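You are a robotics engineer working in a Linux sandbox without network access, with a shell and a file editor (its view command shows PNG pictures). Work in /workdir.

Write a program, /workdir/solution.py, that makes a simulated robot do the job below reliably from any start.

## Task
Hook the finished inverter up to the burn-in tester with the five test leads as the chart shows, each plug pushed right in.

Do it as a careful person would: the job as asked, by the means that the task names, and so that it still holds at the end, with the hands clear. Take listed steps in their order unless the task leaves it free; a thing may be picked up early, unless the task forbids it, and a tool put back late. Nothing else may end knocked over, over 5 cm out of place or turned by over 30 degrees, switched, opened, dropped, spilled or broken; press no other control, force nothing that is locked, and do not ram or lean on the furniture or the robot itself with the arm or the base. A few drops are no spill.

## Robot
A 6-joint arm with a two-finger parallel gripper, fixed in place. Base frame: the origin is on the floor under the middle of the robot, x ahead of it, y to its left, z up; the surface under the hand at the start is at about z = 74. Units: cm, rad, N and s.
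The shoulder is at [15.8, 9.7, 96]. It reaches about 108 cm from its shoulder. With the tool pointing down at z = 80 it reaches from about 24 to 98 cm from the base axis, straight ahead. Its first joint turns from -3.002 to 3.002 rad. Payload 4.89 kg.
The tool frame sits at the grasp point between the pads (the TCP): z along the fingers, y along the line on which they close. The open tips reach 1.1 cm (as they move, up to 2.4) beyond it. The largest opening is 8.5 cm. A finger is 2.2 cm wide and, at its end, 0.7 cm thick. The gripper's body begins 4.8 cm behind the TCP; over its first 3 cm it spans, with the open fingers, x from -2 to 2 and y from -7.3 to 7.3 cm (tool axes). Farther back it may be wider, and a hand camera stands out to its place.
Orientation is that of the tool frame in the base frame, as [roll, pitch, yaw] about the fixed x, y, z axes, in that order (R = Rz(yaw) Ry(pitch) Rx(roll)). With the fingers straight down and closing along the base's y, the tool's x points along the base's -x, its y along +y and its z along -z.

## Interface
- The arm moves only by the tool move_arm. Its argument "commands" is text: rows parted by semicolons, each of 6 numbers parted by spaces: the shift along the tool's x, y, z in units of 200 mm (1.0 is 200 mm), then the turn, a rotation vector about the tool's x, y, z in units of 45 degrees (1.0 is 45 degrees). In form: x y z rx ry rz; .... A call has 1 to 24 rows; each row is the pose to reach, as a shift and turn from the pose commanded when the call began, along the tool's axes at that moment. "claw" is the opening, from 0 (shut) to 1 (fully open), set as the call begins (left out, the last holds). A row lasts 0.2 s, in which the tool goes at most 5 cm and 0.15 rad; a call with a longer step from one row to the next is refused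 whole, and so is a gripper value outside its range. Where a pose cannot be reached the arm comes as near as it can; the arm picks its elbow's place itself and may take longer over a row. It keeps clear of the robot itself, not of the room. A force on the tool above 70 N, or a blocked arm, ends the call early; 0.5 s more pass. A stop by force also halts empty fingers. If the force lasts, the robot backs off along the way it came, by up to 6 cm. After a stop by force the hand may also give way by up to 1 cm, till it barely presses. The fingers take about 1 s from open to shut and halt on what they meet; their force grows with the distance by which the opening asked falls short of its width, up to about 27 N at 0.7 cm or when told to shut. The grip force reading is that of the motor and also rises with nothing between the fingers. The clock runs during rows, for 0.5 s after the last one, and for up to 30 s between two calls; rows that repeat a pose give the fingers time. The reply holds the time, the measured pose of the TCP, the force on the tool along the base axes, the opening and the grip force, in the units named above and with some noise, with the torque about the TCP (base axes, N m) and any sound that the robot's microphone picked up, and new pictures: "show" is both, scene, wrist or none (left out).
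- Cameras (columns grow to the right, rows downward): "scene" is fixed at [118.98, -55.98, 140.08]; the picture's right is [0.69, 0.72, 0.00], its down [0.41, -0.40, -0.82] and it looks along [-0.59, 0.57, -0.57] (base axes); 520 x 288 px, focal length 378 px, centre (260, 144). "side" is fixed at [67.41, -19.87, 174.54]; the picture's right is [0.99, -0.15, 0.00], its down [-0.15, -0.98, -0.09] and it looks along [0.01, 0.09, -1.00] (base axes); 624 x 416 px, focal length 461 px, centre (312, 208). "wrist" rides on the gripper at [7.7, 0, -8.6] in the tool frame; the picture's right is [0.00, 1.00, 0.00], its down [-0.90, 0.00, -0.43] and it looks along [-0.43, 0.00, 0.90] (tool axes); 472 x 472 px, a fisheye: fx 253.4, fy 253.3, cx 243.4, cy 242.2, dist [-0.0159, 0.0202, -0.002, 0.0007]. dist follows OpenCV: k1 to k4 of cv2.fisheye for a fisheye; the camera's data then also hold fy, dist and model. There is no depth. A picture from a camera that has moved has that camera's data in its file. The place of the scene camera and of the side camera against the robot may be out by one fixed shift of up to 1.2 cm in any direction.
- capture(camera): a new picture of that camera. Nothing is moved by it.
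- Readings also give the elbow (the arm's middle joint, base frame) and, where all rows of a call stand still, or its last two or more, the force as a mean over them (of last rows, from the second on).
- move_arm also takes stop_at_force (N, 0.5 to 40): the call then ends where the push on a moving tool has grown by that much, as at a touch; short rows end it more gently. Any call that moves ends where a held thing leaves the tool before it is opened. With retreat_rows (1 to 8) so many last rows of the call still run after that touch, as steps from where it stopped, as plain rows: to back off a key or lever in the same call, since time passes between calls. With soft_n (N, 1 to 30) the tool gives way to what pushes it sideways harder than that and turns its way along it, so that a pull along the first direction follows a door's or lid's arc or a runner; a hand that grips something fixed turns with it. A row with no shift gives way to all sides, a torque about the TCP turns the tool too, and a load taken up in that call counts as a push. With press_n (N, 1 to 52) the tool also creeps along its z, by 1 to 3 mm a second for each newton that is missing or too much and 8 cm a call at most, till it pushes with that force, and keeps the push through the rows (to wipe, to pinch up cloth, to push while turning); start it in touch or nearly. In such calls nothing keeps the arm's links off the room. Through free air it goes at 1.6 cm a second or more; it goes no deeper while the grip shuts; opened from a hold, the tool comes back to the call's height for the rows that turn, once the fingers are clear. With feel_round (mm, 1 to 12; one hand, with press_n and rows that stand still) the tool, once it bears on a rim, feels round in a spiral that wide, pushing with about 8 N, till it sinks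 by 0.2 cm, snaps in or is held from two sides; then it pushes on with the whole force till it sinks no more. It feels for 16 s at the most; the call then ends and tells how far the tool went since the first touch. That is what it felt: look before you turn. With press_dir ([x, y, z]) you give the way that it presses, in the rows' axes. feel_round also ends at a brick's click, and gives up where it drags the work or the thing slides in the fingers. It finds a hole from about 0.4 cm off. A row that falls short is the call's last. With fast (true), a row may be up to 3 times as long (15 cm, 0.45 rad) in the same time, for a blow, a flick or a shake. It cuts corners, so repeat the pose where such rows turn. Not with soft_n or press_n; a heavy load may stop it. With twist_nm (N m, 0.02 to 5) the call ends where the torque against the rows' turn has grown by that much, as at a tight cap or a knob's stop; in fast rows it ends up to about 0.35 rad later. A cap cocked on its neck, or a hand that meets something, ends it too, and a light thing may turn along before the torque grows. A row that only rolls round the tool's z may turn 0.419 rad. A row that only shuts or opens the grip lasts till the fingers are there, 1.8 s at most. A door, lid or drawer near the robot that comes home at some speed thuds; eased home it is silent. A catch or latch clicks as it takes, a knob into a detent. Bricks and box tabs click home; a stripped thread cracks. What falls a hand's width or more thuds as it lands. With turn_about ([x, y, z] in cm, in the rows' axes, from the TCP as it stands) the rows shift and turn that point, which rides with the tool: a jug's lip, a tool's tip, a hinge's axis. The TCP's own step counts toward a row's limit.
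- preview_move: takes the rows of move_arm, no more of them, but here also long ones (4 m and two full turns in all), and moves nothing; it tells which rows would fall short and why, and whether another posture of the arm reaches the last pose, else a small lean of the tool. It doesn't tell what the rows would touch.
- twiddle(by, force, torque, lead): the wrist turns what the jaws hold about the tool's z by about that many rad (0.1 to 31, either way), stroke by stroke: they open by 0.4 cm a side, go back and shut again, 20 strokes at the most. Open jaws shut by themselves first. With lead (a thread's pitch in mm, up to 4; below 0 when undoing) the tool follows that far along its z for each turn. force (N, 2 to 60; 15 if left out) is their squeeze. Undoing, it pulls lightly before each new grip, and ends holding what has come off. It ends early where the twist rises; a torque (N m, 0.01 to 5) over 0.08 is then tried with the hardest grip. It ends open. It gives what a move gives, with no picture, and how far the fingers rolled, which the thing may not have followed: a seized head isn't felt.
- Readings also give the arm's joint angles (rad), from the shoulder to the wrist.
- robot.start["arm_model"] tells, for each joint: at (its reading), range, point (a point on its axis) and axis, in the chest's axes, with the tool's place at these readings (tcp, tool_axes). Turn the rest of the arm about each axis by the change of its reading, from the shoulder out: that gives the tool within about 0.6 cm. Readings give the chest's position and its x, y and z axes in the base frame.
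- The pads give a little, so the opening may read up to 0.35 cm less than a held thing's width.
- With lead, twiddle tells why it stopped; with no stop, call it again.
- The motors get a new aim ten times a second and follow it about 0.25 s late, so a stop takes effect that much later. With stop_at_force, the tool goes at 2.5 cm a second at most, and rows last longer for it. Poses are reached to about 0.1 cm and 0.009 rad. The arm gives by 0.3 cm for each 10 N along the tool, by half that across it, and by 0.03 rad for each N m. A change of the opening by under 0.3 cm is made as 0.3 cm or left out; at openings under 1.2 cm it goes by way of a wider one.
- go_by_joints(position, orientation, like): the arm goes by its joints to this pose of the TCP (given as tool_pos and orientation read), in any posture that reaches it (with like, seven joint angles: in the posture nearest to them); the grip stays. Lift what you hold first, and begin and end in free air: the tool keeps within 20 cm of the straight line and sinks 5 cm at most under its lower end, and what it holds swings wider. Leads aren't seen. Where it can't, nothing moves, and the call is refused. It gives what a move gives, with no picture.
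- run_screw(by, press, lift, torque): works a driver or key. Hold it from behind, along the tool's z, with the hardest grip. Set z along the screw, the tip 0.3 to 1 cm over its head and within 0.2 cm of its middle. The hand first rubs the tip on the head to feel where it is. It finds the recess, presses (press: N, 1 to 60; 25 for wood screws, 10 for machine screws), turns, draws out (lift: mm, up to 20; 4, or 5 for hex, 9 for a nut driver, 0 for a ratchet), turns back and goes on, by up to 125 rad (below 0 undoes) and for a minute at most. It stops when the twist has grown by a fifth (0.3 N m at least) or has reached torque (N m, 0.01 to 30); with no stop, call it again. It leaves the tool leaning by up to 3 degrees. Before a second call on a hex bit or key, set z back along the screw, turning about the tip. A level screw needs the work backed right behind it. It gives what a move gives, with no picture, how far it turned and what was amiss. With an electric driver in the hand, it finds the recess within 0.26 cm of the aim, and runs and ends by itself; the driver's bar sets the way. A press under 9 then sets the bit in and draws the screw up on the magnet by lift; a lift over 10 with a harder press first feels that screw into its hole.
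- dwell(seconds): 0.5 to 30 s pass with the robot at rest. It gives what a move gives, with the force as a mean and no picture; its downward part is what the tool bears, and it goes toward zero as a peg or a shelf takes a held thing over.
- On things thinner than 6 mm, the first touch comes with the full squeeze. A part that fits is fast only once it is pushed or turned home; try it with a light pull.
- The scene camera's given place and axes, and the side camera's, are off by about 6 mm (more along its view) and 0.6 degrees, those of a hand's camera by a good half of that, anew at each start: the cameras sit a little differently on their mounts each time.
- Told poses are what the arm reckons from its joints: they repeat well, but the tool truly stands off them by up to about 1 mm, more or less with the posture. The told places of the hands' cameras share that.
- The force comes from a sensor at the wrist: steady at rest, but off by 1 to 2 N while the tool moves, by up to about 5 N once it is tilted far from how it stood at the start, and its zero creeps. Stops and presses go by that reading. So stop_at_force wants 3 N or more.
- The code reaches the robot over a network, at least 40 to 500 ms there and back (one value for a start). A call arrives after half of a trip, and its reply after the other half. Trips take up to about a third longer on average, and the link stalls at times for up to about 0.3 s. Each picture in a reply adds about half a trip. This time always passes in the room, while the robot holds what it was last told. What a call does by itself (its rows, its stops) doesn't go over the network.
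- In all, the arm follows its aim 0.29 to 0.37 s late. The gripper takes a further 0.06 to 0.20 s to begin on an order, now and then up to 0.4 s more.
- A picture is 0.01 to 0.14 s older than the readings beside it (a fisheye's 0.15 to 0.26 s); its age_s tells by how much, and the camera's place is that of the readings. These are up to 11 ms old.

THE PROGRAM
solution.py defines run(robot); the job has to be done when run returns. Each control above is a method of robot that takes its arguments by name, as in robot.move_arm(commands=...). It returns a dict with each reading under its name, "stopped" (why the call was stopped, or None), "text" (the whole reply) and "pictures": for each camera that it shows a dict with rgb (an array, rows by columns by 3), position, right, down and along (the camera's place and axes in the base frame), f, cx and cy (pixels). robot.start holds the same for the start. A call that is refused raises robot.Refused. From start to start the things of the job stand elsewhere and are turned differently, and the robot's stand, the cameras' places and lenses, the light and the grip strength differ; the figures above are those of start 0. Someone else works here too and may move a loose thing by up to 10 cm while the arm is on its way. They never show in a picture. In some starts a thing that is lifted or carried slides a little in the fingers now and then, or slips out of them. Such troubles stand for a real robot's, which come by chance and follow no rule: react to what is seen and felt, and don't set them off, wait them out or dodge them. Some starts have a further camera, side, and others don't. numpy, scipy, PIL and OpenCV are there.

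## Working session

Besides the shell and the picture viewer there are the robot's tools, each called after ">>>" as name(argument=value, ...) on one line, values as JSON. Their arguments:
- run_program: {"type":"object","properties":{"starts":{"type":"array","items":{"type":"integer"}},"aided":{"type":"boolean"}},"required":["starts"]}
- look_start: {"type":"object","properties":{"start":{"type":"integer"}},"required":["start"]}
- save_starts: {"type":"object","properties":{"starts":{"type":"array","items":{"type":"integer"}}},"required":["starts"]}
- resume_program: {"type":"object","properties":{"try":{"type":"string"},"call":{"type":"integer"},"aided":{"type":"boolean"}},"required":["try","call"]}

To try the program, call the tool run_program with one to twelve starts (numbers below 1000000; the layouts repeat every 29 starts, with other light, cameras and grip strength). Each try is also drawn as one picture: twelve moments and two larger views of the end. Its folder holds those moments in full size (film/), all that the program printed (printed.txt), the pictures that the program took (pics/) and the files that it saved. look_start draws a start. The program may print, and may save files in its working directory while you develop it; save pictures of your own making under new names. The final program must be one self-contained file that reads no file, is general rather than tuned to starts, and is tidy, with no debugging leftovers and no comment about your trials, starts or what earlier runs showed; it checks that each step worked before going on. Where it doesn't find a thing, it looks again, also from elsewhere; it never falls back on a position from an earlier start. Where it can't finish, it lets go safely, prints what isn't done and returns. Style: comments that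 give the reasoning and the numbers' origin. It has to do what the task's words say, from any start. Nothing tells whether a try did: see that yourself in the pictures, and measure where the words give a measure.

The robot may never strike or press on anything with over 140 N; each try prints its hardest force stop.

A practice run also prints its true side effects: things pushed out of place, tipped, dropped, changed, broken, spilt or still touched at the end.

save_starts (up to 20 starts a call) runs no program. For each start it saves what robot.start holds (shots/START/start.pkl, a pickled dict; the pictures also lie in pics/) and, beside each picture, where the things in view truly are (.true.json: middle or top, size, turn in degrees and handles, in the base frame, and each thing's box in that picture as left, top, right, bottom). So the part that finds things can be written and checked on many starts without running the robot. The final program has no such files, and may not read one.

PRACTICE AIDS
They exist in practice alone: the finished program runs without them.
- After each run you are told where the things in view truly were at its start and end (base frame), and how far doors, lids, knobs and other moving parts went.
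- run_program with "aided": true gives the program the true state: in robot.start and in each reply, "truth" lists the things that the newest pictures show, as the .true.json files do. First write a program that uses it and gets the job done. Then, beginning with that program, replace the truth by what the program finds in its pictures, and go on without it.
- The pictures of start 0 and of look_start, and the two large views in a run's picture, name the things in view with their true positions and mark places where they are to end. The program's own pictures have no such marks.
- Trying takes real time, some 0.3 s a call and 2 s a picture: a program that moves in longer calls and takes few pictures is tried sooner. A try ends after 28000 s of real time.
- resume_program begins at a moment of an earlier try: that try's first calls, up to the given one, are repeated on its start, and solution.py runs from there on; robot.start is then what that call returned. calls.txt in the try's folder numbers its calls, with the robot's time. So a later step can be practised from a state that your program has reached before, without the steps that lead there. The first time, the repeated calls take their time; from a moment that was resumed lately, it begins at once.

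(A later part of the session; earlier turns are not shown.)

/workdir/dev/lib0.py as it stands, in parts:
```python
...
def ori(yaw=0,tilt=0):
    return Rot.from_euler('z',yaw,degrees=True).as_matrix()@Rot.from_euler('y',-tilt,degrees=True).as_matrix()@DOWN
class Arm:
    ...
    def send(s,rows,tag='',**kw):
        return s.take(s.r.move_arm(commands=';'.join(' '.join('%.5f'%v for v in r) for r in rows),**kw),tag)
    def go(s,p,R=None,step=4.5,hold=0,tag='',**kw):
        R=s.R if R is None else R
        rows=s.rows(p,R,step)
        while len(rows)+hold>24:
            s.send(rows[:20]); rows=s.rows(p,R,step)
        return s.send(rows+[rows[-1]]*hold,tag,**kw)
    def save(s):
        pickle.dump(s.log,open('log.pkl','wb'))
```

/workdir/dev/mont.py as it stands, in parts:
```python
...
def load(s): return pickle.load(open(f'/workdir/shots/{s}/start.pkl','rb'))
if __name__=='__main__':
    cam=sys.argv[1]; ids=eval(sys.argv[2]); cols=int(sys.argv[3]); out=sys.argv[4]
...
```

```bash
cd /workdir; ls -R runs/003_start0 | head -80; head -c 4000 runs/003_start0/printed.txt; cat runs/003_start0/calls.txt | cut -c1-150
```

```text
runs/003_start0:
calls.txt
film
film.png
log.pkl
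pics
printed.txt
solution.py

runs/003_start0/film:
00_0s.png
01_8s.png
02_8s.png
03_15s.png
04_22s.png
05_22s.png
06_28s.png
07_28s.png
08_34s.png
09_37s.png
10_37s.png
11_38s.png

runs/003_start0/pics:
000_scene.json
000_scene.png
000_side.json
000_side.png
000_wrist.json
000_wrist.png
001_wrist.json
001_wrist.png
002_wrist.json
002_wrist.png
003_wrist.json
003_wrist.png
005_wrist.json
005_wrist.png
006_wrist.json
006_wrist.png
007_wrist.json
007_wrist.png
009_wrist.json
009_wrist.png
010_wrist.json
010_wrist.png
011_scene.json
011_scene.png
011_wrist.json
011_wrist.png
012_wrist.json
012_wrist.png
019_wrist.json
019_wrist.png
020_scene.json
020_scene.png
020_wrist.json
020_wrist.png
021_scene.json
021_scene.png
021_wrist.json
021_wrist.png
022_side.json
022_side.png
0  t 0.0 [43.64, -18.85, 102.53] [-3.14, 0.0, 3.14] F [0.0, 0.0, 0.0] T [0.0, 0.0, 0.0] gap 8.51 0.1 None
1  t 2.3 [59.96, -4.94, 111.96] [-3.14, 0.0, 3.14] F [0.0, -0.5, -0.7] T [0.06, -0.01, 0.0] gap 8.51 0.0 None
time: 2.3
tool_pos: [59.96, -4.94, 111.96]
orientation: [-3.14, 0.0, 3.14]
ft_force: [0.0, -0.5, -0.7]
mean force: [0.07, 0.14, -0.11]
ft_torque: [0.06, -0.01, 0.0]
finger_gap: 8.51
gripper_force: 0.0
joint angles: [-0.34, 0.079, 0.0, 1.548, 1.628, 1.571, -0.339]
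elbow: [9.4, -0.48, 138.39]
joints allow a turn about the tool's z of: [3.316, -2.618]
chest position: [-0.03, -0.01, 95.99]
chest axes: [[1.0, 0.0, 0.0], [0.0, 1.0, 0.0], [0.0, 0.0, 1.0]]
dict_keys(['stopped', 'text', 'time', 'tool_pos', 'orientation', 'ft_force', 'mean force', 'ft_torque', 'finger_gap', 'gripper_force', 'joint angles', 'elbow', "joints allow a turn about the tool's z of", 'chest position', 'chest axes', 'truth', 'pictures'])
2  t 4.1 [70.06, -4.97, 105.06] [-3.14, 0.0, 3.14] F [-0.3, -0.2, 0.1] T [0.03, -0.05, 0.0] gap 8.51 0.1 None
3  t 7.7 [69.95, 1.97, 100.06] [-3.141, 0.002, -1.566] F [0.2, -0.5, -0.1] T [0.06, 0.02, 0.0] gap 8.51 0.0 None
4  t 9.6 [57.96, 4.09, 87.91] [-3.141, 0.0, -1.567] F [0.3, -0.2, 0.1] T [0.05, 0.03, 0.02] gap 8.51 0.0 None
5  t 11.8 [80.02, 5.85, 88.01] [3.142, 0.002, -1.576] F [-0.3, -0.3, 0.0] T [0.03, -0.05, -0.01] gap 8.51 0.0 None
6  t 15.3 [80.01, 5.99, 88.03] [3.141, 0.002, 3.14] F [0.0, -0.5, 0.2] T [0.08, -0.01, 0.0] gap 8.51 0.0 None
7  t 18.1 [48.53, -4.01, 90.06] [-3.14, -0.003, -3.141] F [0.9, 0.0, -0.5] T [0.01, 0.12, -0.01] gap 2.6 0.0 None
8  t 19.6 [48.47, -4.05, 83.04] [-3.14, -0.003, -3.141] F [0.0, -0.1, 0.4] T [0.01, 0.0, 0.02] gap 2.6 0.0 None
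9  t 22.4 [48.54, -3.98, 79.0] [3.138, 0.001, 3.141] F [0.1, 0.2, 0.5] T [-0.03, 0.0, 0.0] gap 2.6 0.1 None
10  t 24.4 [48.54, -3.98, 79.0] [3.138, 0.001, 3.141] F [-0.1, 0.1, 0.3] T [-0.07, -0.03, 0.0] gap 1.23 26.7 None
time: 24.4
tool_pos: [48.54, -3.98, 79.0]
orientation: [3.138, 0.001, 3.141]
ft_force: [-0.1, 0.1, 0.3]
mean force: [-0.06, 0.18, 0.39]
ft_torque: [-0.07, -0.03, 0.0]
finger_gap: 1.23
gripper_force: 26.7
joint angles: [-0.415, 0.257, 0.0, 2.358, 2.615, 1.566, -0.415]
elbow: [16.18, -3.69, 137.13]
joints allow a turn about the tool's z of: [3.316, -2.618]
chest position: [-0.03, -0.01, 95.99]
chest axes: [[1.0, 0.0, 0.0], [0.0, 1.0, 0.0], [0.0, 0.0, 1.0]]
11  t 25.7 [48.53, -4.0, 79.48] [3.138, 0.001, 3.141] F [0.3, 0.2, -0.4] T [-0.04, 0.03, 0.0] gap 1.23 26.6 None
12  t 27.1 [48.51, -3.99, 79.98] [3.138, 0.001, 3.141] F [0.4, -0.3, -0.7] T [0.03, 0.05, 0.0] gap 1.23 26.3 None
13  t 28.4 [48.52, -3.99, 80.51] [3.138, 0.001, 3.141] F [0.2, -0.1, -0.7] T [-0.01, 0.01, -0.01] gap 1.23 26.8 None
14  t 29.7 [48.53, -3.97, 81.02] [3.138, 0.001, 3.141] F [0.2, -0.1, -0.7] T [0.0, 0.02, -0.02] gap 1.23 27.3 None
15  t 31.0 [48.53, -4.0, 81.5] [3.138, 0.001, 3.141] F [0.8, 0.1, -0.7] T [-0.02, 0.09, -0.01] gap 1.23 26.9 None
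16  t 32.3 [48.53, -4.01, 81.98] [3.138, 0.001, 3.141] F [0.7, 0.2, -1.3] T [-0.02, 0.07, -0.01] gap 1.23 27.1 None
time: 32.3
tool_pos: [48.53, -4.01, 81.98]
orientation: [3.138, 0.001, 3.141]
ft_force: [0.7, 0.2, -1.3]
mean force: [0.5, 0.06, -1.11]
ft_torque: [-0.02, 0.07, -0.01]
finger_gap: 1.23
gripper_force: 27.1
joint angles: [-0.415, 0.176, 0.0, 2.335, 2.512, 1.566, -0.415]
elbow: [13.11, -2.41, 137.8]
joints allow a turn about the tool's z of: [3.316, -2.618]
chest position: [-0.03, -0.01, 95.99]
chest axes: [[1.0, 0.0, 0.0], [0.0, 1.0, 0.0], [0.0, 0.0, 1.0]]
17  t 33.9 [48.54, -3.99, 86.96] [3.138, 0.001, 3.141] F [0.7, -0.2, -1.0] T [0.03, 0.05, -0.01] gap 1.23 26.2 None
18  t 37.5 [63.01, 3.54, 87.05] [3.136, 0.0, 1.574] F [-0.5, -0.1, 0.2] T [0.01, -0.07, -0.01] gap 1.23 27.4 None
Traceback (most recent call last):
2 4.1 s move_arm
3 7.7 s move_arm
4 9.6 s move_arm
5 11.8 s move_arm
6 15.3 s move_arm
7 18.1 s move_arm
8 19.6 s move_arm
9 22.4 s move_arm
10 24.4 s move_arm
11 25.7 s move_arm
12 27.1 s move_arm
13 28.4 s move_arm
14 29.7 s move_arm
15 31.0 s move_arm
16 32.3 s move_arm
17 33.9 s move_arm
18 37.5 s move_arm
19 37.6 s capture
```

View /workdir/runs/003_start0/film.png

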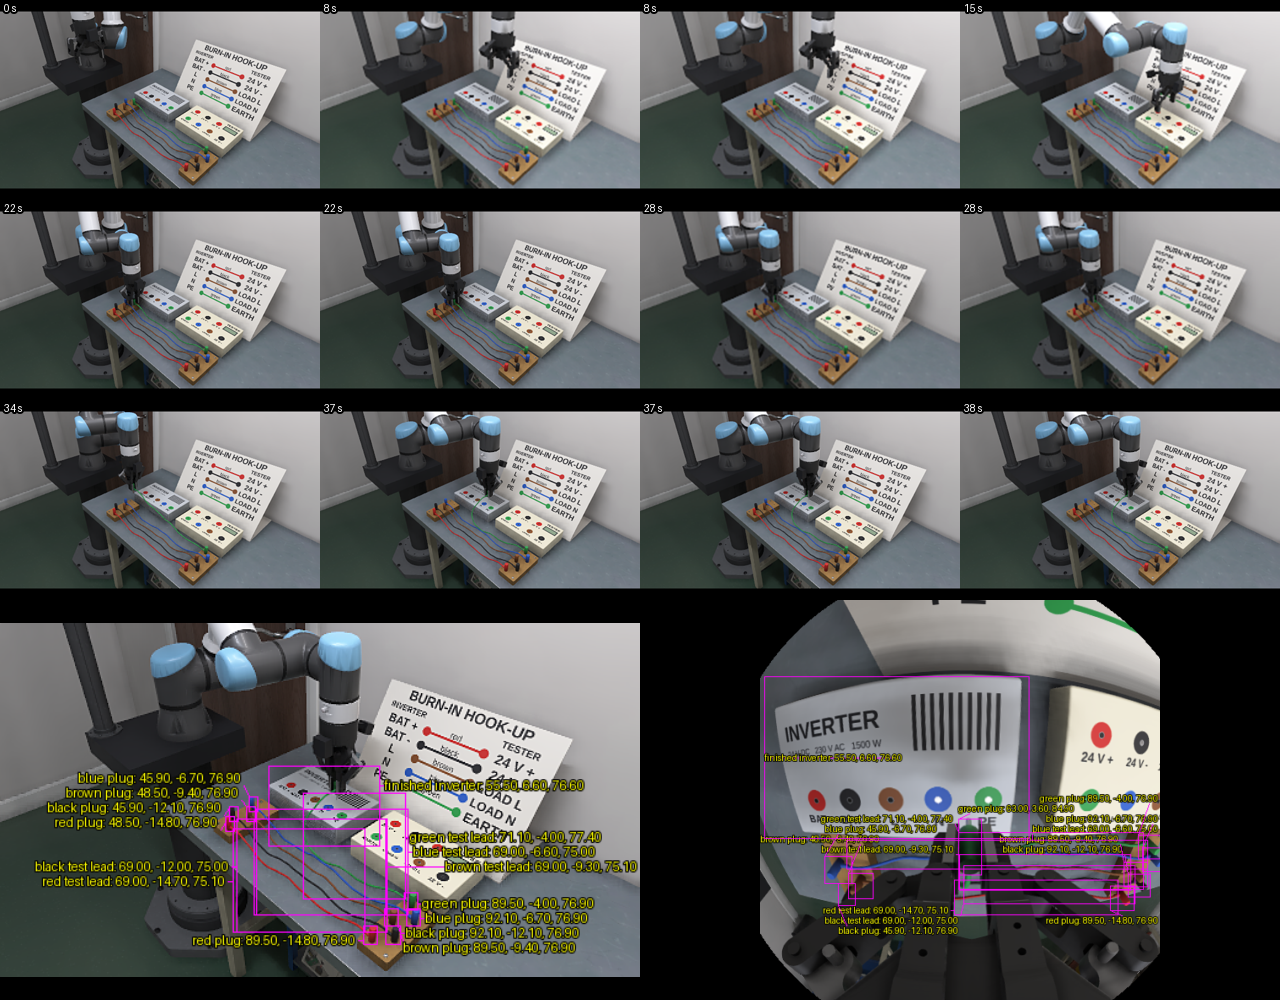

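```bash
cd /workdir && cat > dev/m.py <<'E'
import sys,cv2,numpy as np,glob,os
def mont(ims,cols,out):
    H=max(i.shape[0] for i in ims);W=max(i.shape[1] for i in ims)
    rows=(len(ims)+cols-1)//cols
    M=np.zeros((H*rows,W*cols,3),np.uint8)
    for k,i in enumerate(ims): M[k//cols*H:k//cols*H+i.shape[0],k%cols*W:k%cols*W+i.shape[1]]=i
    cv2.imwrite(out,M)
if __name__=='__main__':
    out=sys.argv[1]; cols=int(sys.argv[2]); sc=float(sys.argv[3]); crop=eval(sys.argv[4])
    ims=[]
    for f in sys.argv[5:]:
        im=cv2.imread(f)
        if crop: im=im[crop[1]:crop[3],crop[0]:crop[2]]
        im=cv2.resize(im,None,fx=sc,fy=sc,interpolation=cv2.INTER_CUBIC if sc>=1 else cv2.INTER_AREA)
        cv2.putText(im,os.path.basename(f)[:-4],(3,14),0,0.45,(0,255,255),1); ims.append(im)
    mont(ims,cols,out)
E
python3 dev/m.py view/a.png 4 1 None runs/003_start0/pics/0{01,02,03,05,06,07,09,10,11,12,20,21}_wrist.png
python3 dev/m.py view/b.png 3 3.5 "(170,190,320,370)" runs/003_start0/pics/0{10,11,12,19,20,21}_wrist.png; cat runs/003_start0/pics/0{01,02,03,21}_wrist.json
```

```text
{"position": [52.29, -4.95, 120.61], "right": [0.0016, 1.0, -0.0006], "down": [0.9021, -0.0012, 0.4314], "along": [0.4314, -0.0012, -0.9021], "f": 253.4, "cx": 243.4, "cy": 242.2, "fy": 253.3, "dist": [-0.0159, 0.0202, -0.002, 0.0007], "model": "fisheye", "age_s": 0.217}{"position": [62.39, -4.97, 113.71], "right": [0.0012, 1.0, -0.0003], "down": [0.9021, -0.001, 0.4316], "along": [0.4316, -0.0008, -0.9021], "f": 253.4, "cx": 243.4, "cy": 242.2, "fy": 253.3, "dist": [-0.0159, 0.0202, -0.002, 0.0007], "model": "fisheye", "age_s": 0.231}{"position": [70.03, -5.68, 108.73], "right": [-1.0, -0.0046, -0.0005], "down": [-0.0044, 0.9019, 0.432], "along": [-0.0015, 0.432, -0.9019], "f": 253.4, "cx": 243.4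, "cy": 242.2, "fy": 253.3, "dist": [-0.0159, 0.0202, -0.002, 0.0007], "model": "fisheye", "age_s": 0.238}{"position": [62.9, 11.21, 95.74], "right": [1.0, 0.0036, 0.0063], "down": [0.0005, -0.9028, 0.4301], "along": [0.0072, -0.4301, -0.9028], "f": 253.4, "cx": 243.4, "cy": 242.2, "fy": 253.3, "dist": [-0.0159, 0.0202, -0.002, 0.0007], "model": "fisheye", "age_s": 0.239}
```

View /workdir/view/a.png

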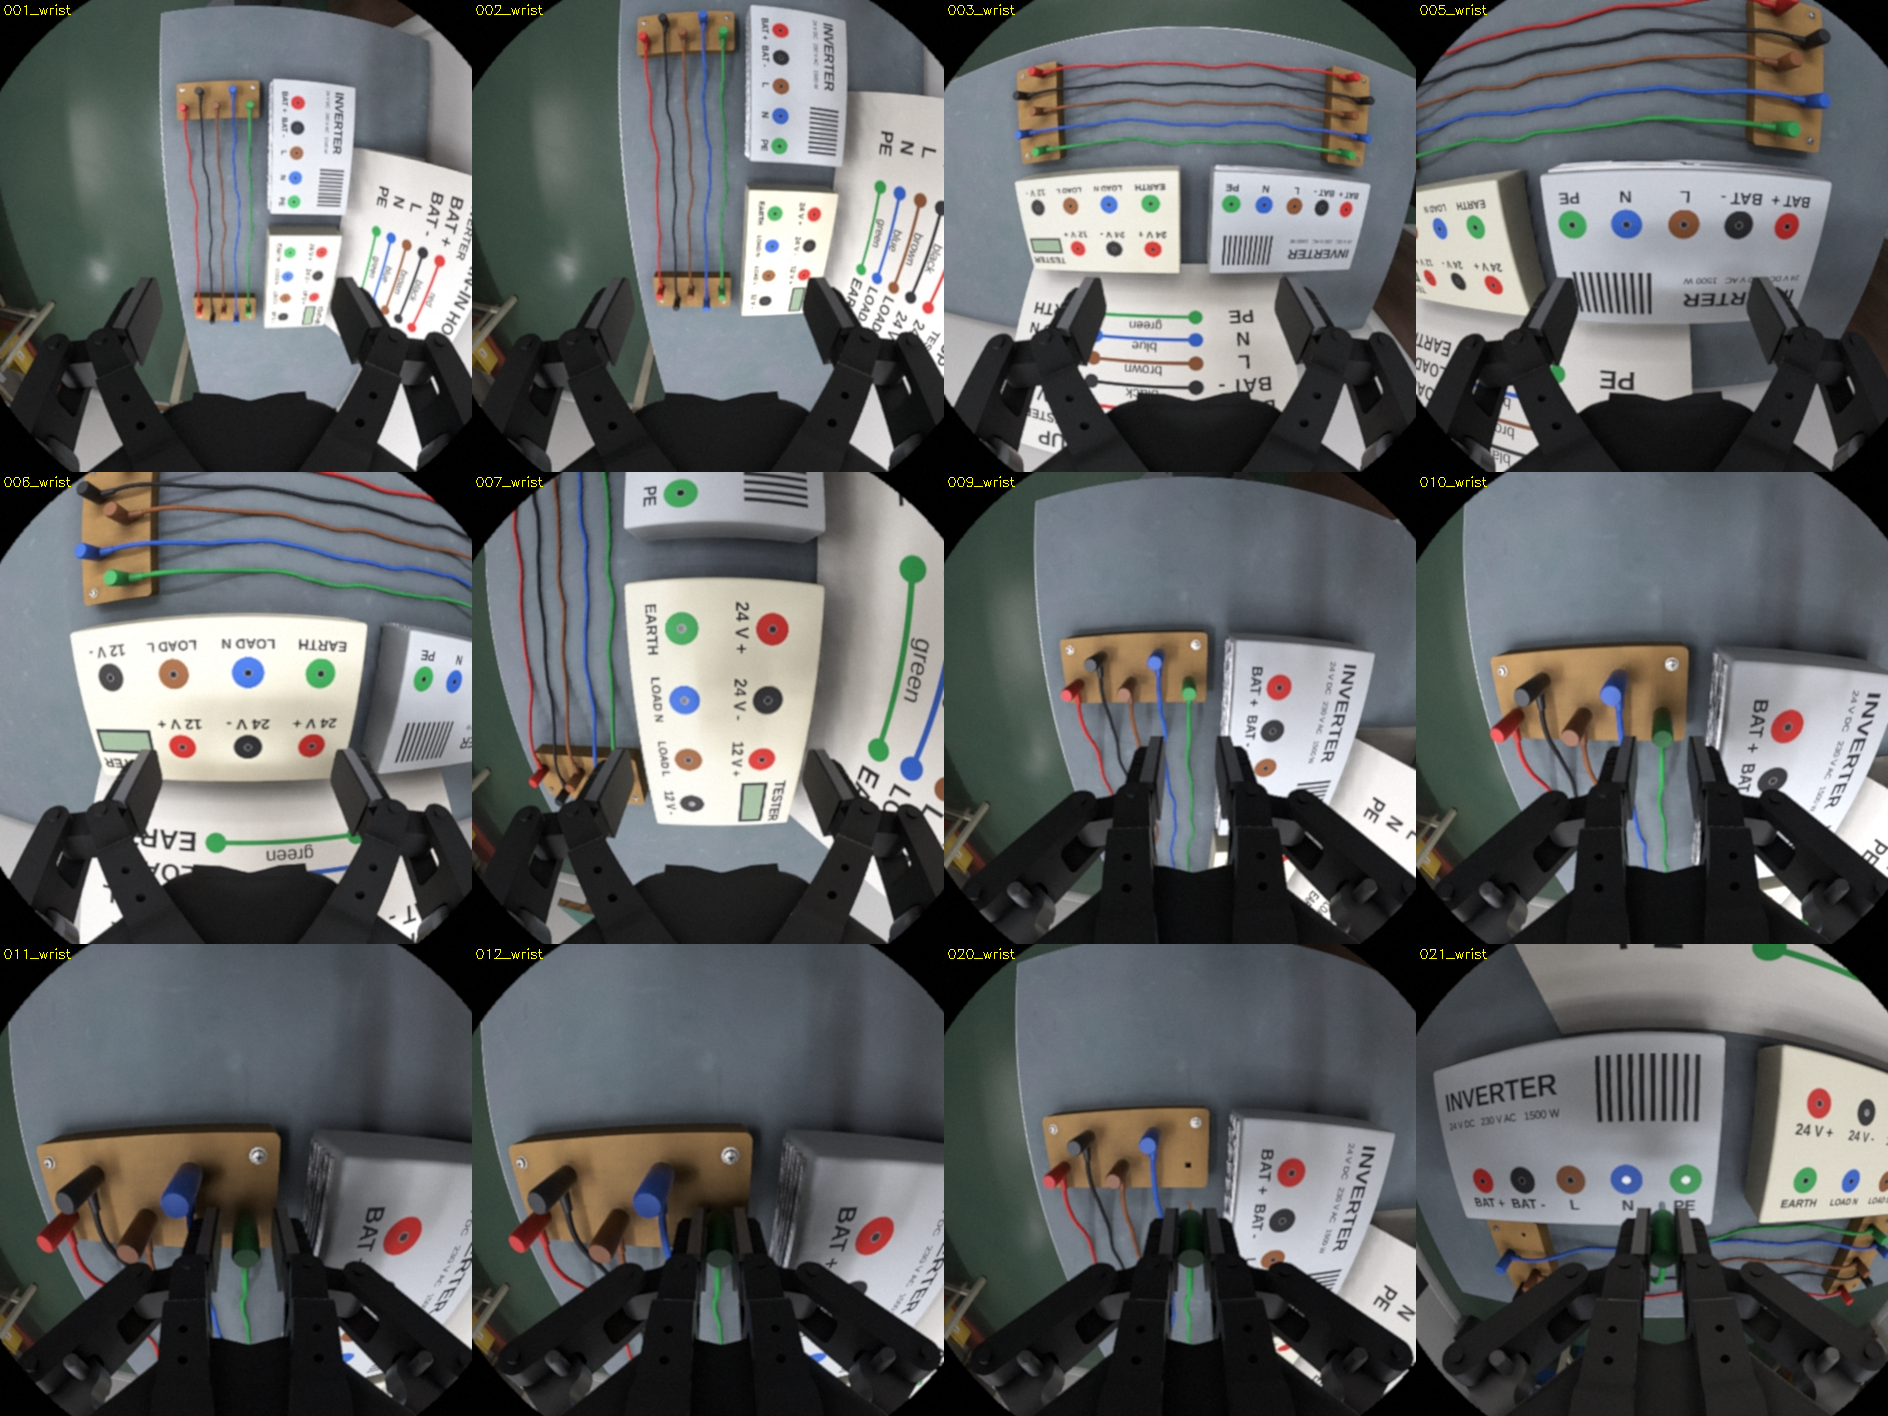

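View /workdir/view/b.png

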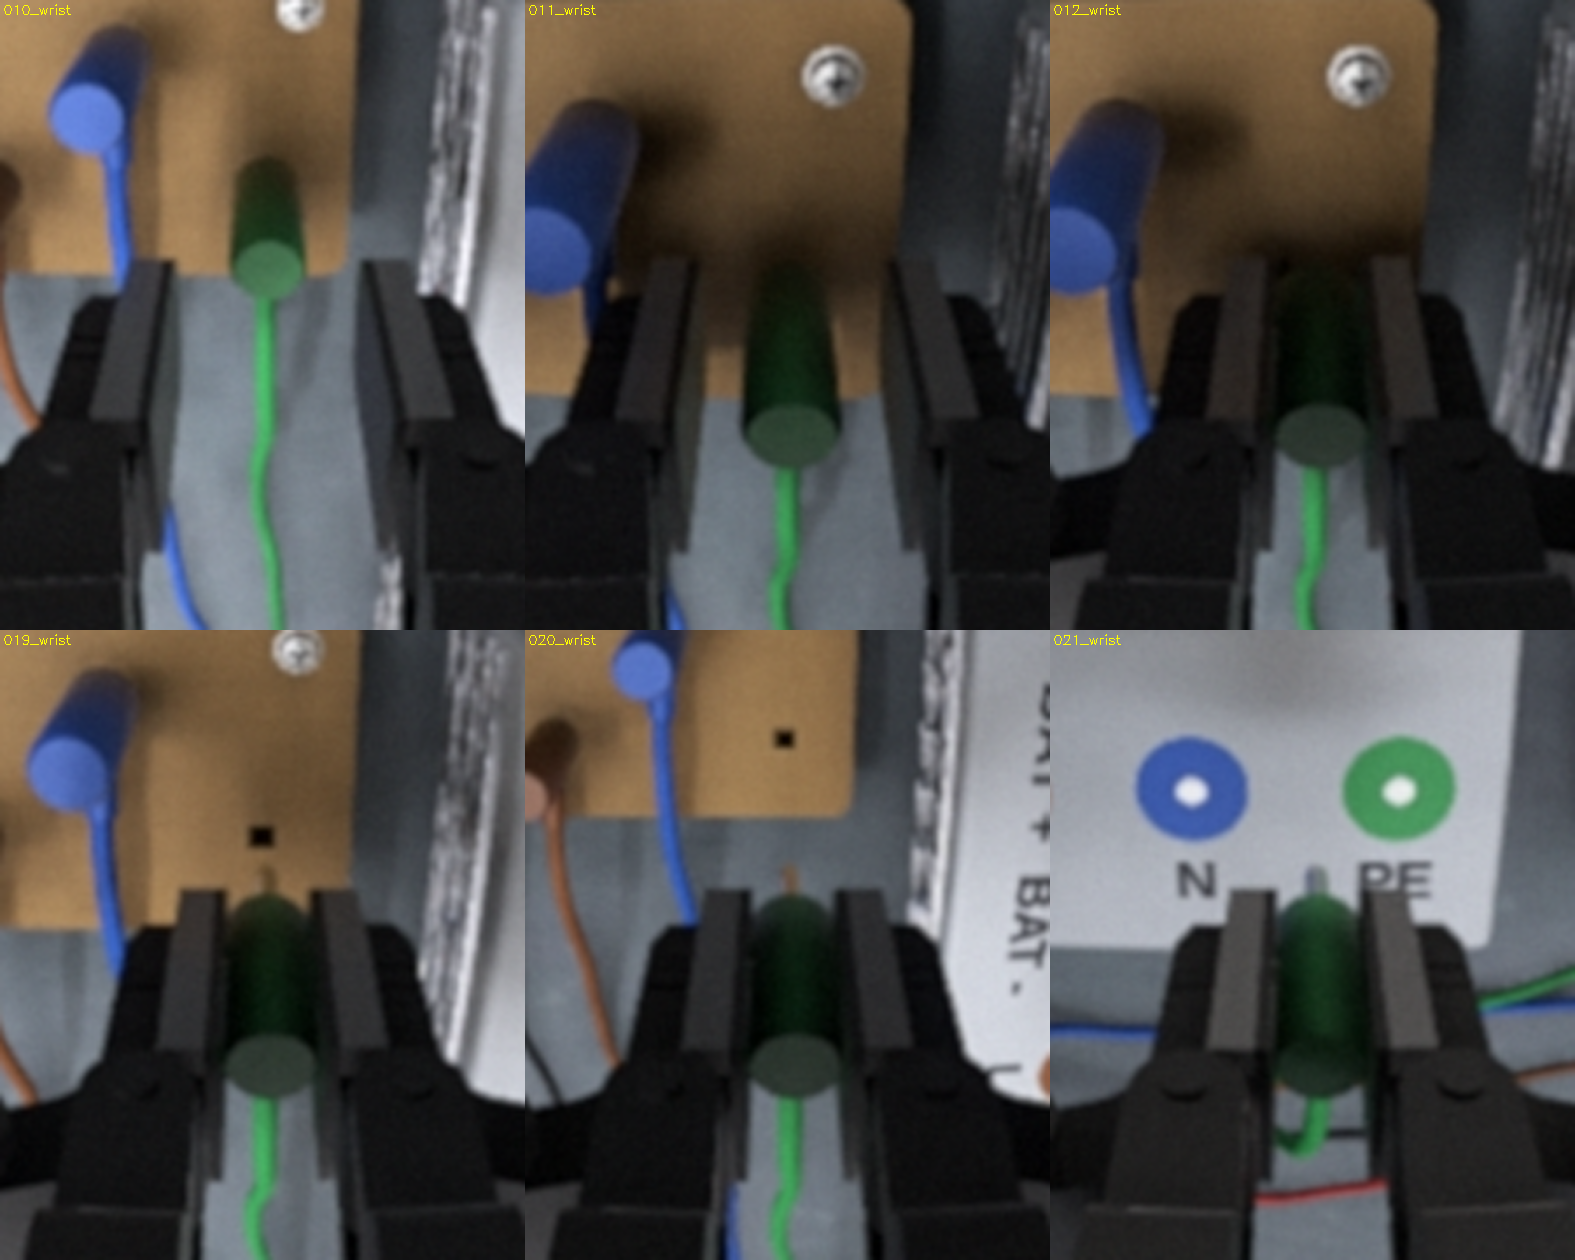

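```bash
cd /workdir && cat > dev/cam.py <<'E'
import numpy as np,cv2,json,pickle
class Cam:
    def __init__(s,d):
        s.o=np.array(d['position'],float); M=np.array([d['right'],d['down'],d['along']],float)
        u,_,v=np.linalg.svd(M); s.M=u@v
        s.f=np.array([d['f'],d.get('fy',d['f'])]); s.c=np.array([d['cx'],d['cy']]); s.k=np.array(d['dist']) if 'dist' in d else None
        s.rgb=d.get('rgb')
    def proj(s,P):
        q=(np.asarray(P,float)-s.o)@s.M.T
        if s.k is None: return q[...,:2]/q[...,2:]*s.f+s.c
        r=np.hypot(q[...,0],q[...,1]); t=np.arctan2(r,q[...,2]); t2=t*t
        td=t*(1+t2*(s.k[0]+t2*(s.k[1]+t2*(s.k[2]+t2*s.k[3]))))
        return q[...,:2]*(td/np.maximum(r,1e-9))[...,None]*s.f+s.c
    def top(s,x0,x1,y0,y1,z,res):
        X,Y=np.meshgrid(np.arange(x0,x1,res),np.arange(y1,y0,-res))
        uv=s.proj(np.stack([X,Y,np.full_like(X,z)],-1)).astype(np.float32)
        return cv2.remap(s.rgb,uv[...,0],uv[...,1],cv2.INTER_CUBIC)
def load(f):
    d=json.load(open(f[:-4]+'.json')); d['rgb']=cv2.imread(f)[:,:,::-1].copy(); return Cam(d)
E
python3 - <<'E'
import sys; sys.path.insert(0,'dev')
from cam import *
from m import mont
ims=[]
for n in ['002','003','005','006','021']:
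    c=load(f'runs/003_start0/pics/{n}_wrist.png')
    im=c.top(40,98,-4,16,79.2,0.033)[:,:,::-1].copy()
    for x in range(40,98,2): cv2.line(im,(int((x-40)/.033),0),(int((x-40)/.033),10),(0,255,255)); cv2.putText(im,str(x),(int((x-40)/.033),22),0,0.4,(0,255,255))
    for y in range(-4,16,2): cv2.putText(im,'-'+str(y),(0,int((16-y)/.033)+4),0,0.4,(0,255,255))
    ims.append(im)
mont([ims[1],ims[3],ims[4]],1,'view/a.png')
E
```

```text
(no output)
```

View /workdir/view/a.png

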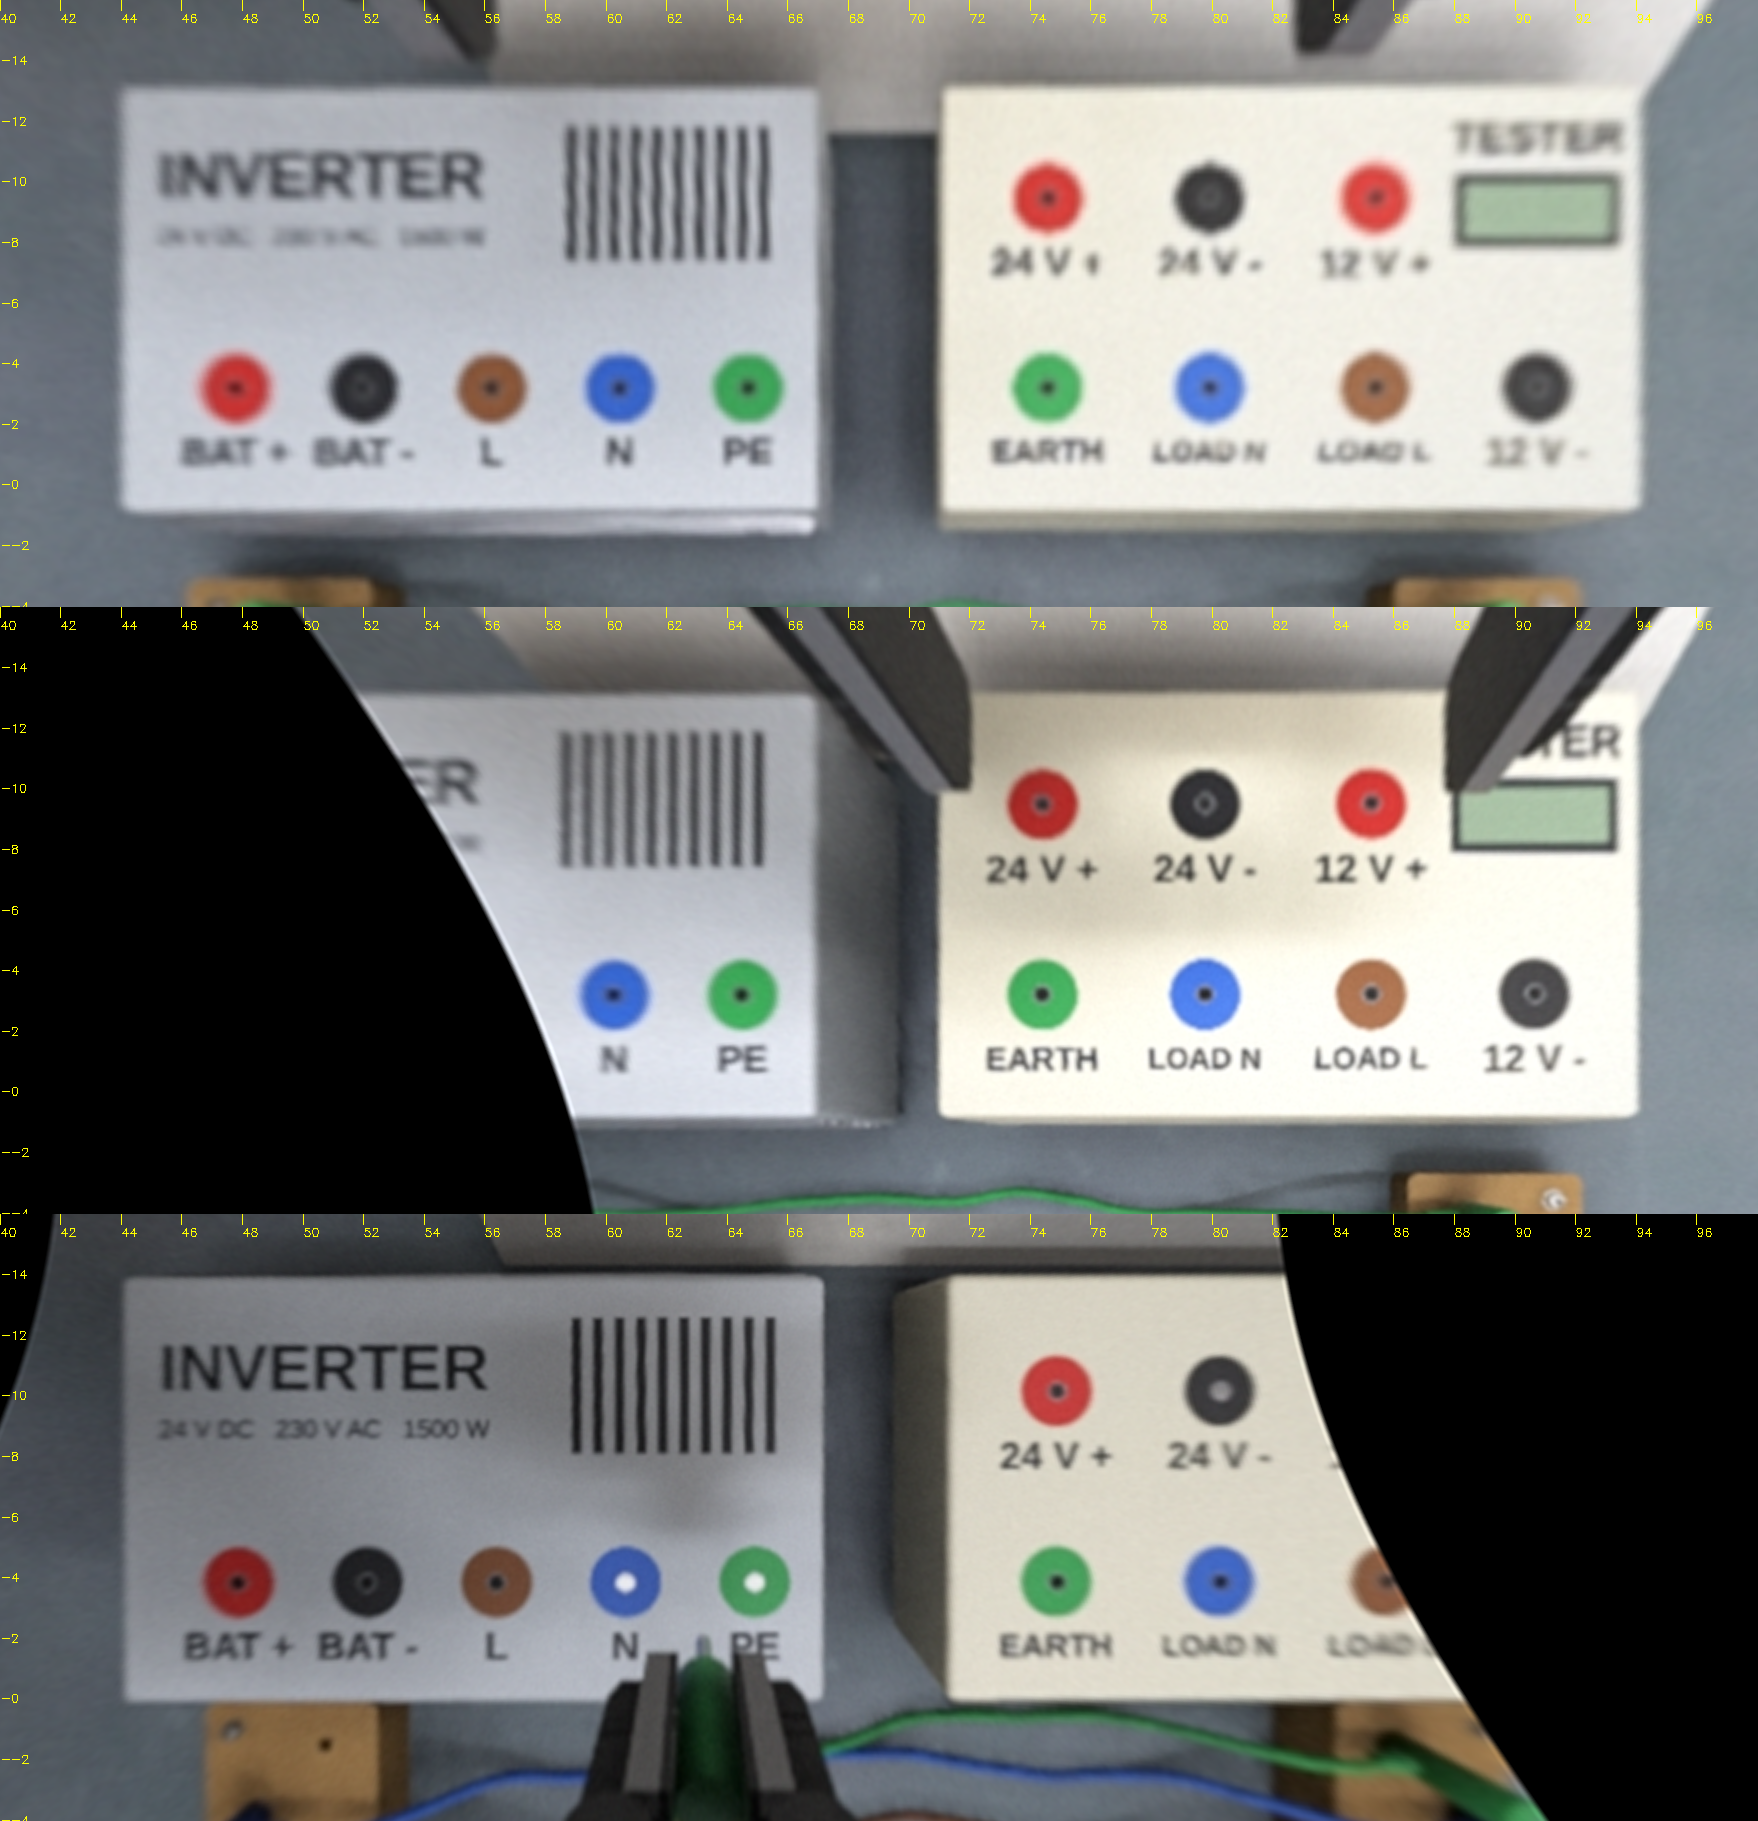

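```bash
cd /workdir && cat dev/lib0.py > solution.py; cat >> solution.py <<'E'
def run(robot):
    a=Arm(robot)
    try:
        T=robot.start['truth']
        if isinstance(T,dict): T=T.get('things',T)
        g=min([t['centre'] for t in T if t['name']=='green plug'])
        O=np.array([g[0]-48.5,g[1]+4.0,0])
        rack={'red':(48.5,-14.8),'black':(45.9,-12.1),'brown':(48.5,-9.4),'blue':(45.9,-6.7),'green':(48.5,-4.0)}
        inv={'red':(47.7,3.6),'black':(51.95,3.6),'brown':(56.2,3.6),'blue':(60.45,3.6),'green':(64.7,3.6)}
        tes={'red':(74.5,9.8),'black':(79.9,9.8),'brown':(85.3,3.6),'blue':(79.9,3.6),'green':(74.5,3.6)}
        def at(xy,z,R,**kw):
            return a.go(np.array([xy[0],xy[1],z])+O-R[:,2]*1.0,R,**kw)
        a.go([a.p[0],a.p[1]-5,108],claw=0.3)
        n=0
        for col in ['green','blue','brown','black','red']:
            for end in (['I','T'] if col in('brown',) else ['T','I']):
                src=rack[col] if end=='I' else (138-rack[col][0],rack[col][1])
                dst=inv[col] if end=='I' else tes[col]
                tilt=0 if end=='I' else 20
                yaw=-70 if end=='I' else (70 if col not in('red','black') else 35)
                R=ori(0,tilt); R2=ori(yaw,tilt)
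                print('=====',col,end)
                at(src,88,R,claw=0.3)
                at(src,82,R,hold=1)
                at(src,78.2,R,stop_at_force=6)
                a.go(a.p,claw=0)
                at(src,85,R,hold=2,show='wrist',tag='lifted')
                at(dst,85,R2)
                at(dst,83.4,R2,hold=2,show='wrist',tag='hover')
                at(dst,83.4,R2)
                if n<2:
                    for z in np.arange(83.1,80.6,-0.2): at(dst,z,R2,hold=2,tag='z%.1f'%z)
                else:
                    at(dst,82.4,R2,stop_at_force=4)
                    d=R2.T@np.array([0,0,-1.])
                    a.send([np.zeros(6)]*10,press_n=30,feel_round=4,press_dir=list(map(float,d)))
                print(a.rep['text'])
                a.go(a.p,claw=0.3,hold=3,show='wrist')
                a.go(a.p+[0,0,8],R2,show='both')
                print([(t['name'],t['centre'],t.get('tilt')) for t in a.rep['truth'] if t['name']==col+' plug'])
                robot.capture(camera='side')
                n+=1
        a.go(np.array([70,2,100])+O,ori(90,0),hold=2,show='both',claw=1)
    finally:
        a.save()
E
```

```text
(no output)
```

>>> run_program(starts=[0], aided=true)

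```text
start 0: the program ran to its end; ended at 261 s after 154 calls; force stops 0; side effects: none; picture: runs/004_start0/film.png
truly, at the start (base frame, cm): red test lead middle [69.0, -14.7, 75.1]; red plug middle [48.5, -14.8, 76.9], turned 0.0 degrees; red plug middle [89.5, -14.8, 76.9], turned 180.0 degrees; black test lead middle [69.0, -12.0, 75.0]; black plug middle [45.9, -12.1, 76.9], turned 0.0 degrees; black plug middle [92.1, -12.1, 76.9], turned 180.0 degrees; brown test lead middle [69.0, -9.3, 75.1]; brown plug middle [48.5, -9.4, 76.9], turned 0.0 degrees; brown plug middle [89.5, -9.4, 76.9], turned 180.0 degrees; blue test lead middle [69.0, -6.6, 75.0]; blue plug middle [45.9, -6.7, 76.9], turned 0.0 degrees; blue plug middle [92.1, -6.7, 76.9], turned 180.0 degrees; green test lead middle [69.0, -3.9, 75.1]; green plug middle [48.5, -4.0, 76.9], turned 0.0 degrees; green plug middle [89.5, -4.0, 76.9], turned 180.0 degrees; finished inverter middle [55.5, 6.6, 76.6], turned 0.0 degrees
truly, at the end (base frame, cm): red test lead middle [60.8, -1.1, 77.5]; red plug middle [47.9, 3.6, 79.9], turned -73.0 degrees; red plug middle [74.5, 9.8, 79.9], turned -145.0 degrees; black test lead middle [65.7, -2.8, 77.9]; black plug middle [52.1, 3.6, 79.9], turned -74.0 degrees; black plug middle [79.8, 9.8, 79.9], turned -144.0 degrees; brown test lead middle [70.6, -4.2, 77.2]; brown plug middle [56.3, 3.6, 79.9], turned -72.0 degrees; brown plug middle [85.2, 3.6, 79.9], turned -109.0 degrees; blue test lead middle [68.4, -6.4, 76.2]; blue plug middle [60.5, 3.6, 79.9], turned -71.0 degrees; blue plug middle [79.8, 3.6, 79.9], turned -110.0 degrees; green test lead middle [69.8, -5.1, 76.5]; green plug middle [64.7, 3.6, 79.9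], turned -70.0 degrees; green plug middle [74.5, 3.6, 79.9], turned -107.0 degrees; burn-in tester middle [82.5, 6.6, 76.6], turned 0.0 degrees
===== red I
132  t 235.1 [48.59, -14.89, 89.01] [3.141, 0.0, -3.137] F [0.3, 0.2, -0.3] T [-0.02, 0.04, 0.0] gap 2.53 0.1 None
133  t 236.4 [48.51, -14.8, 82.99] [-3.138, 0.002, 3.138] F [-0.1, -0.4, 0.0] T [0.06, -0.01, 0.01] gap 2.53 0.0 None
134  t 238.7 [48.52, -14.81, 79.26] [-3.138, 0.002, -3.136] F [0.1, 0.5, 0.3] T [-0.07, 0.0, 0.02] gap 2.53 0.1 None
135  t 240.0 [48.52, -14.81, 79.25] [3.138, -0.005, -3.137] F [0.2, 0.1, 0.1] T [-0.02, 0.05, 0.02] gap 1.23 27.0 None
136 lifted t 241.5 [48.42, -14.82, 85.99] [-3.138, 0.002, 3.138] F [0.0, 0.2, -0.8] T [-0.03, 0.0, 0.01] gap 1.23 26.9 None
137  t 244.0 [47.66, 3.61, 85.93] [-3.142, -0.002, 1.922] F [0.0, -0.8, -0.1] T [0.13, -0.01, 0.01] gap 1.23 26.6 None
138 hover t 245.4 [47.74, 3.59, 84.41] [3.14, 0.005, 1.923] F [0.0, 0.3, -0.1] T [-0.04, 0.01, 0.03] gap 1.23 26.8 None
139  t 246.3 [47.74, 3.59, 84.41] [-3.138, -0.004, 1.915] F [-0.1, 0.2, 0.1] T [-0.02, -0.01, 0.01] gap 1.23 27.3 None
140  t 247.5 [47.68, 3.61, 84.0] [-3.14, -0.002, 1.917] F [0.1, 0.2, 1.3] T [-0.04, 0.06, 0.02] gap 1.23 26.6 stopped in row 1: the force on the tool changed by as much as was asked; the commanded pose now lies on the row's line, as far along as the tool got
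141  t 253.1 [47.94, 3.52, 82.14] [3.137, 0.0, 1.915] F [1.0, -0.3, 2.1] T [0.0, -0.02, 0.01] gap 1.23 26.7 stopped in row 10: it sank and bears again, or is held from two sides; the commanded pose is now the measured one
time: 253.1
tool_pos: [47.94, 3.52, 82.14]
orientation: [3.137, 0.0, 1.915]
ft_force: [1.0, -0.3, 2.1]
mean force: [-1.15, 0.1, 10.19]
ft_torque: [0.0, -0.02, 0.01]
finger_gap: 1.23
gripper_force: 26.7
joint angles: [-0.243, 0.157, 0.0, 2.354, 2.515, 1.567, 0.984]
elbow: [12.61, -0.9, 138.0]
joints allow a turn about the tool's z of: [1.92, -4.014]
the tool went since the first touch: [0.23, -0.07, -1.88]
chest position: [0.01, -0.0, 96.01]
chest axes: [[1.0, 0.0, 0.0], [0.0, 1.0, 0.0], [0.0, 0.0, 1.0]]
heard: snap
stopped in row 10: it sank and bears again, or is held from two sides; the commanded pose is now the measured one
142  t 255.0 [47.94, 3.52, 82.14] [3.137, -0.002, 1.915] F [-0.1, -0.7, 0.5] T [0.1, -0.03, 0.02] gap 2.56 0.0 None
143  t 256.2 [47.94, 3.54, 90.17] [3.138, 0.0, 1.922] F [-0.2, -0.1, -0.7] T [0.03, -0.03, 0.0] gap 2.56 0.0 None
[('red plug', [47.9, 3.6, 79.9], 0), ('red plug', [74.5, 9.8, 79.9], 0)]
144  t 261.4 [70.03, 1.95, 99.86] [3.138, -0.004, -1.576] F [-0.2, -0.3, -0.3] T [0.03, -0.02, 0.0] gap 8.51 0.0 None
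```

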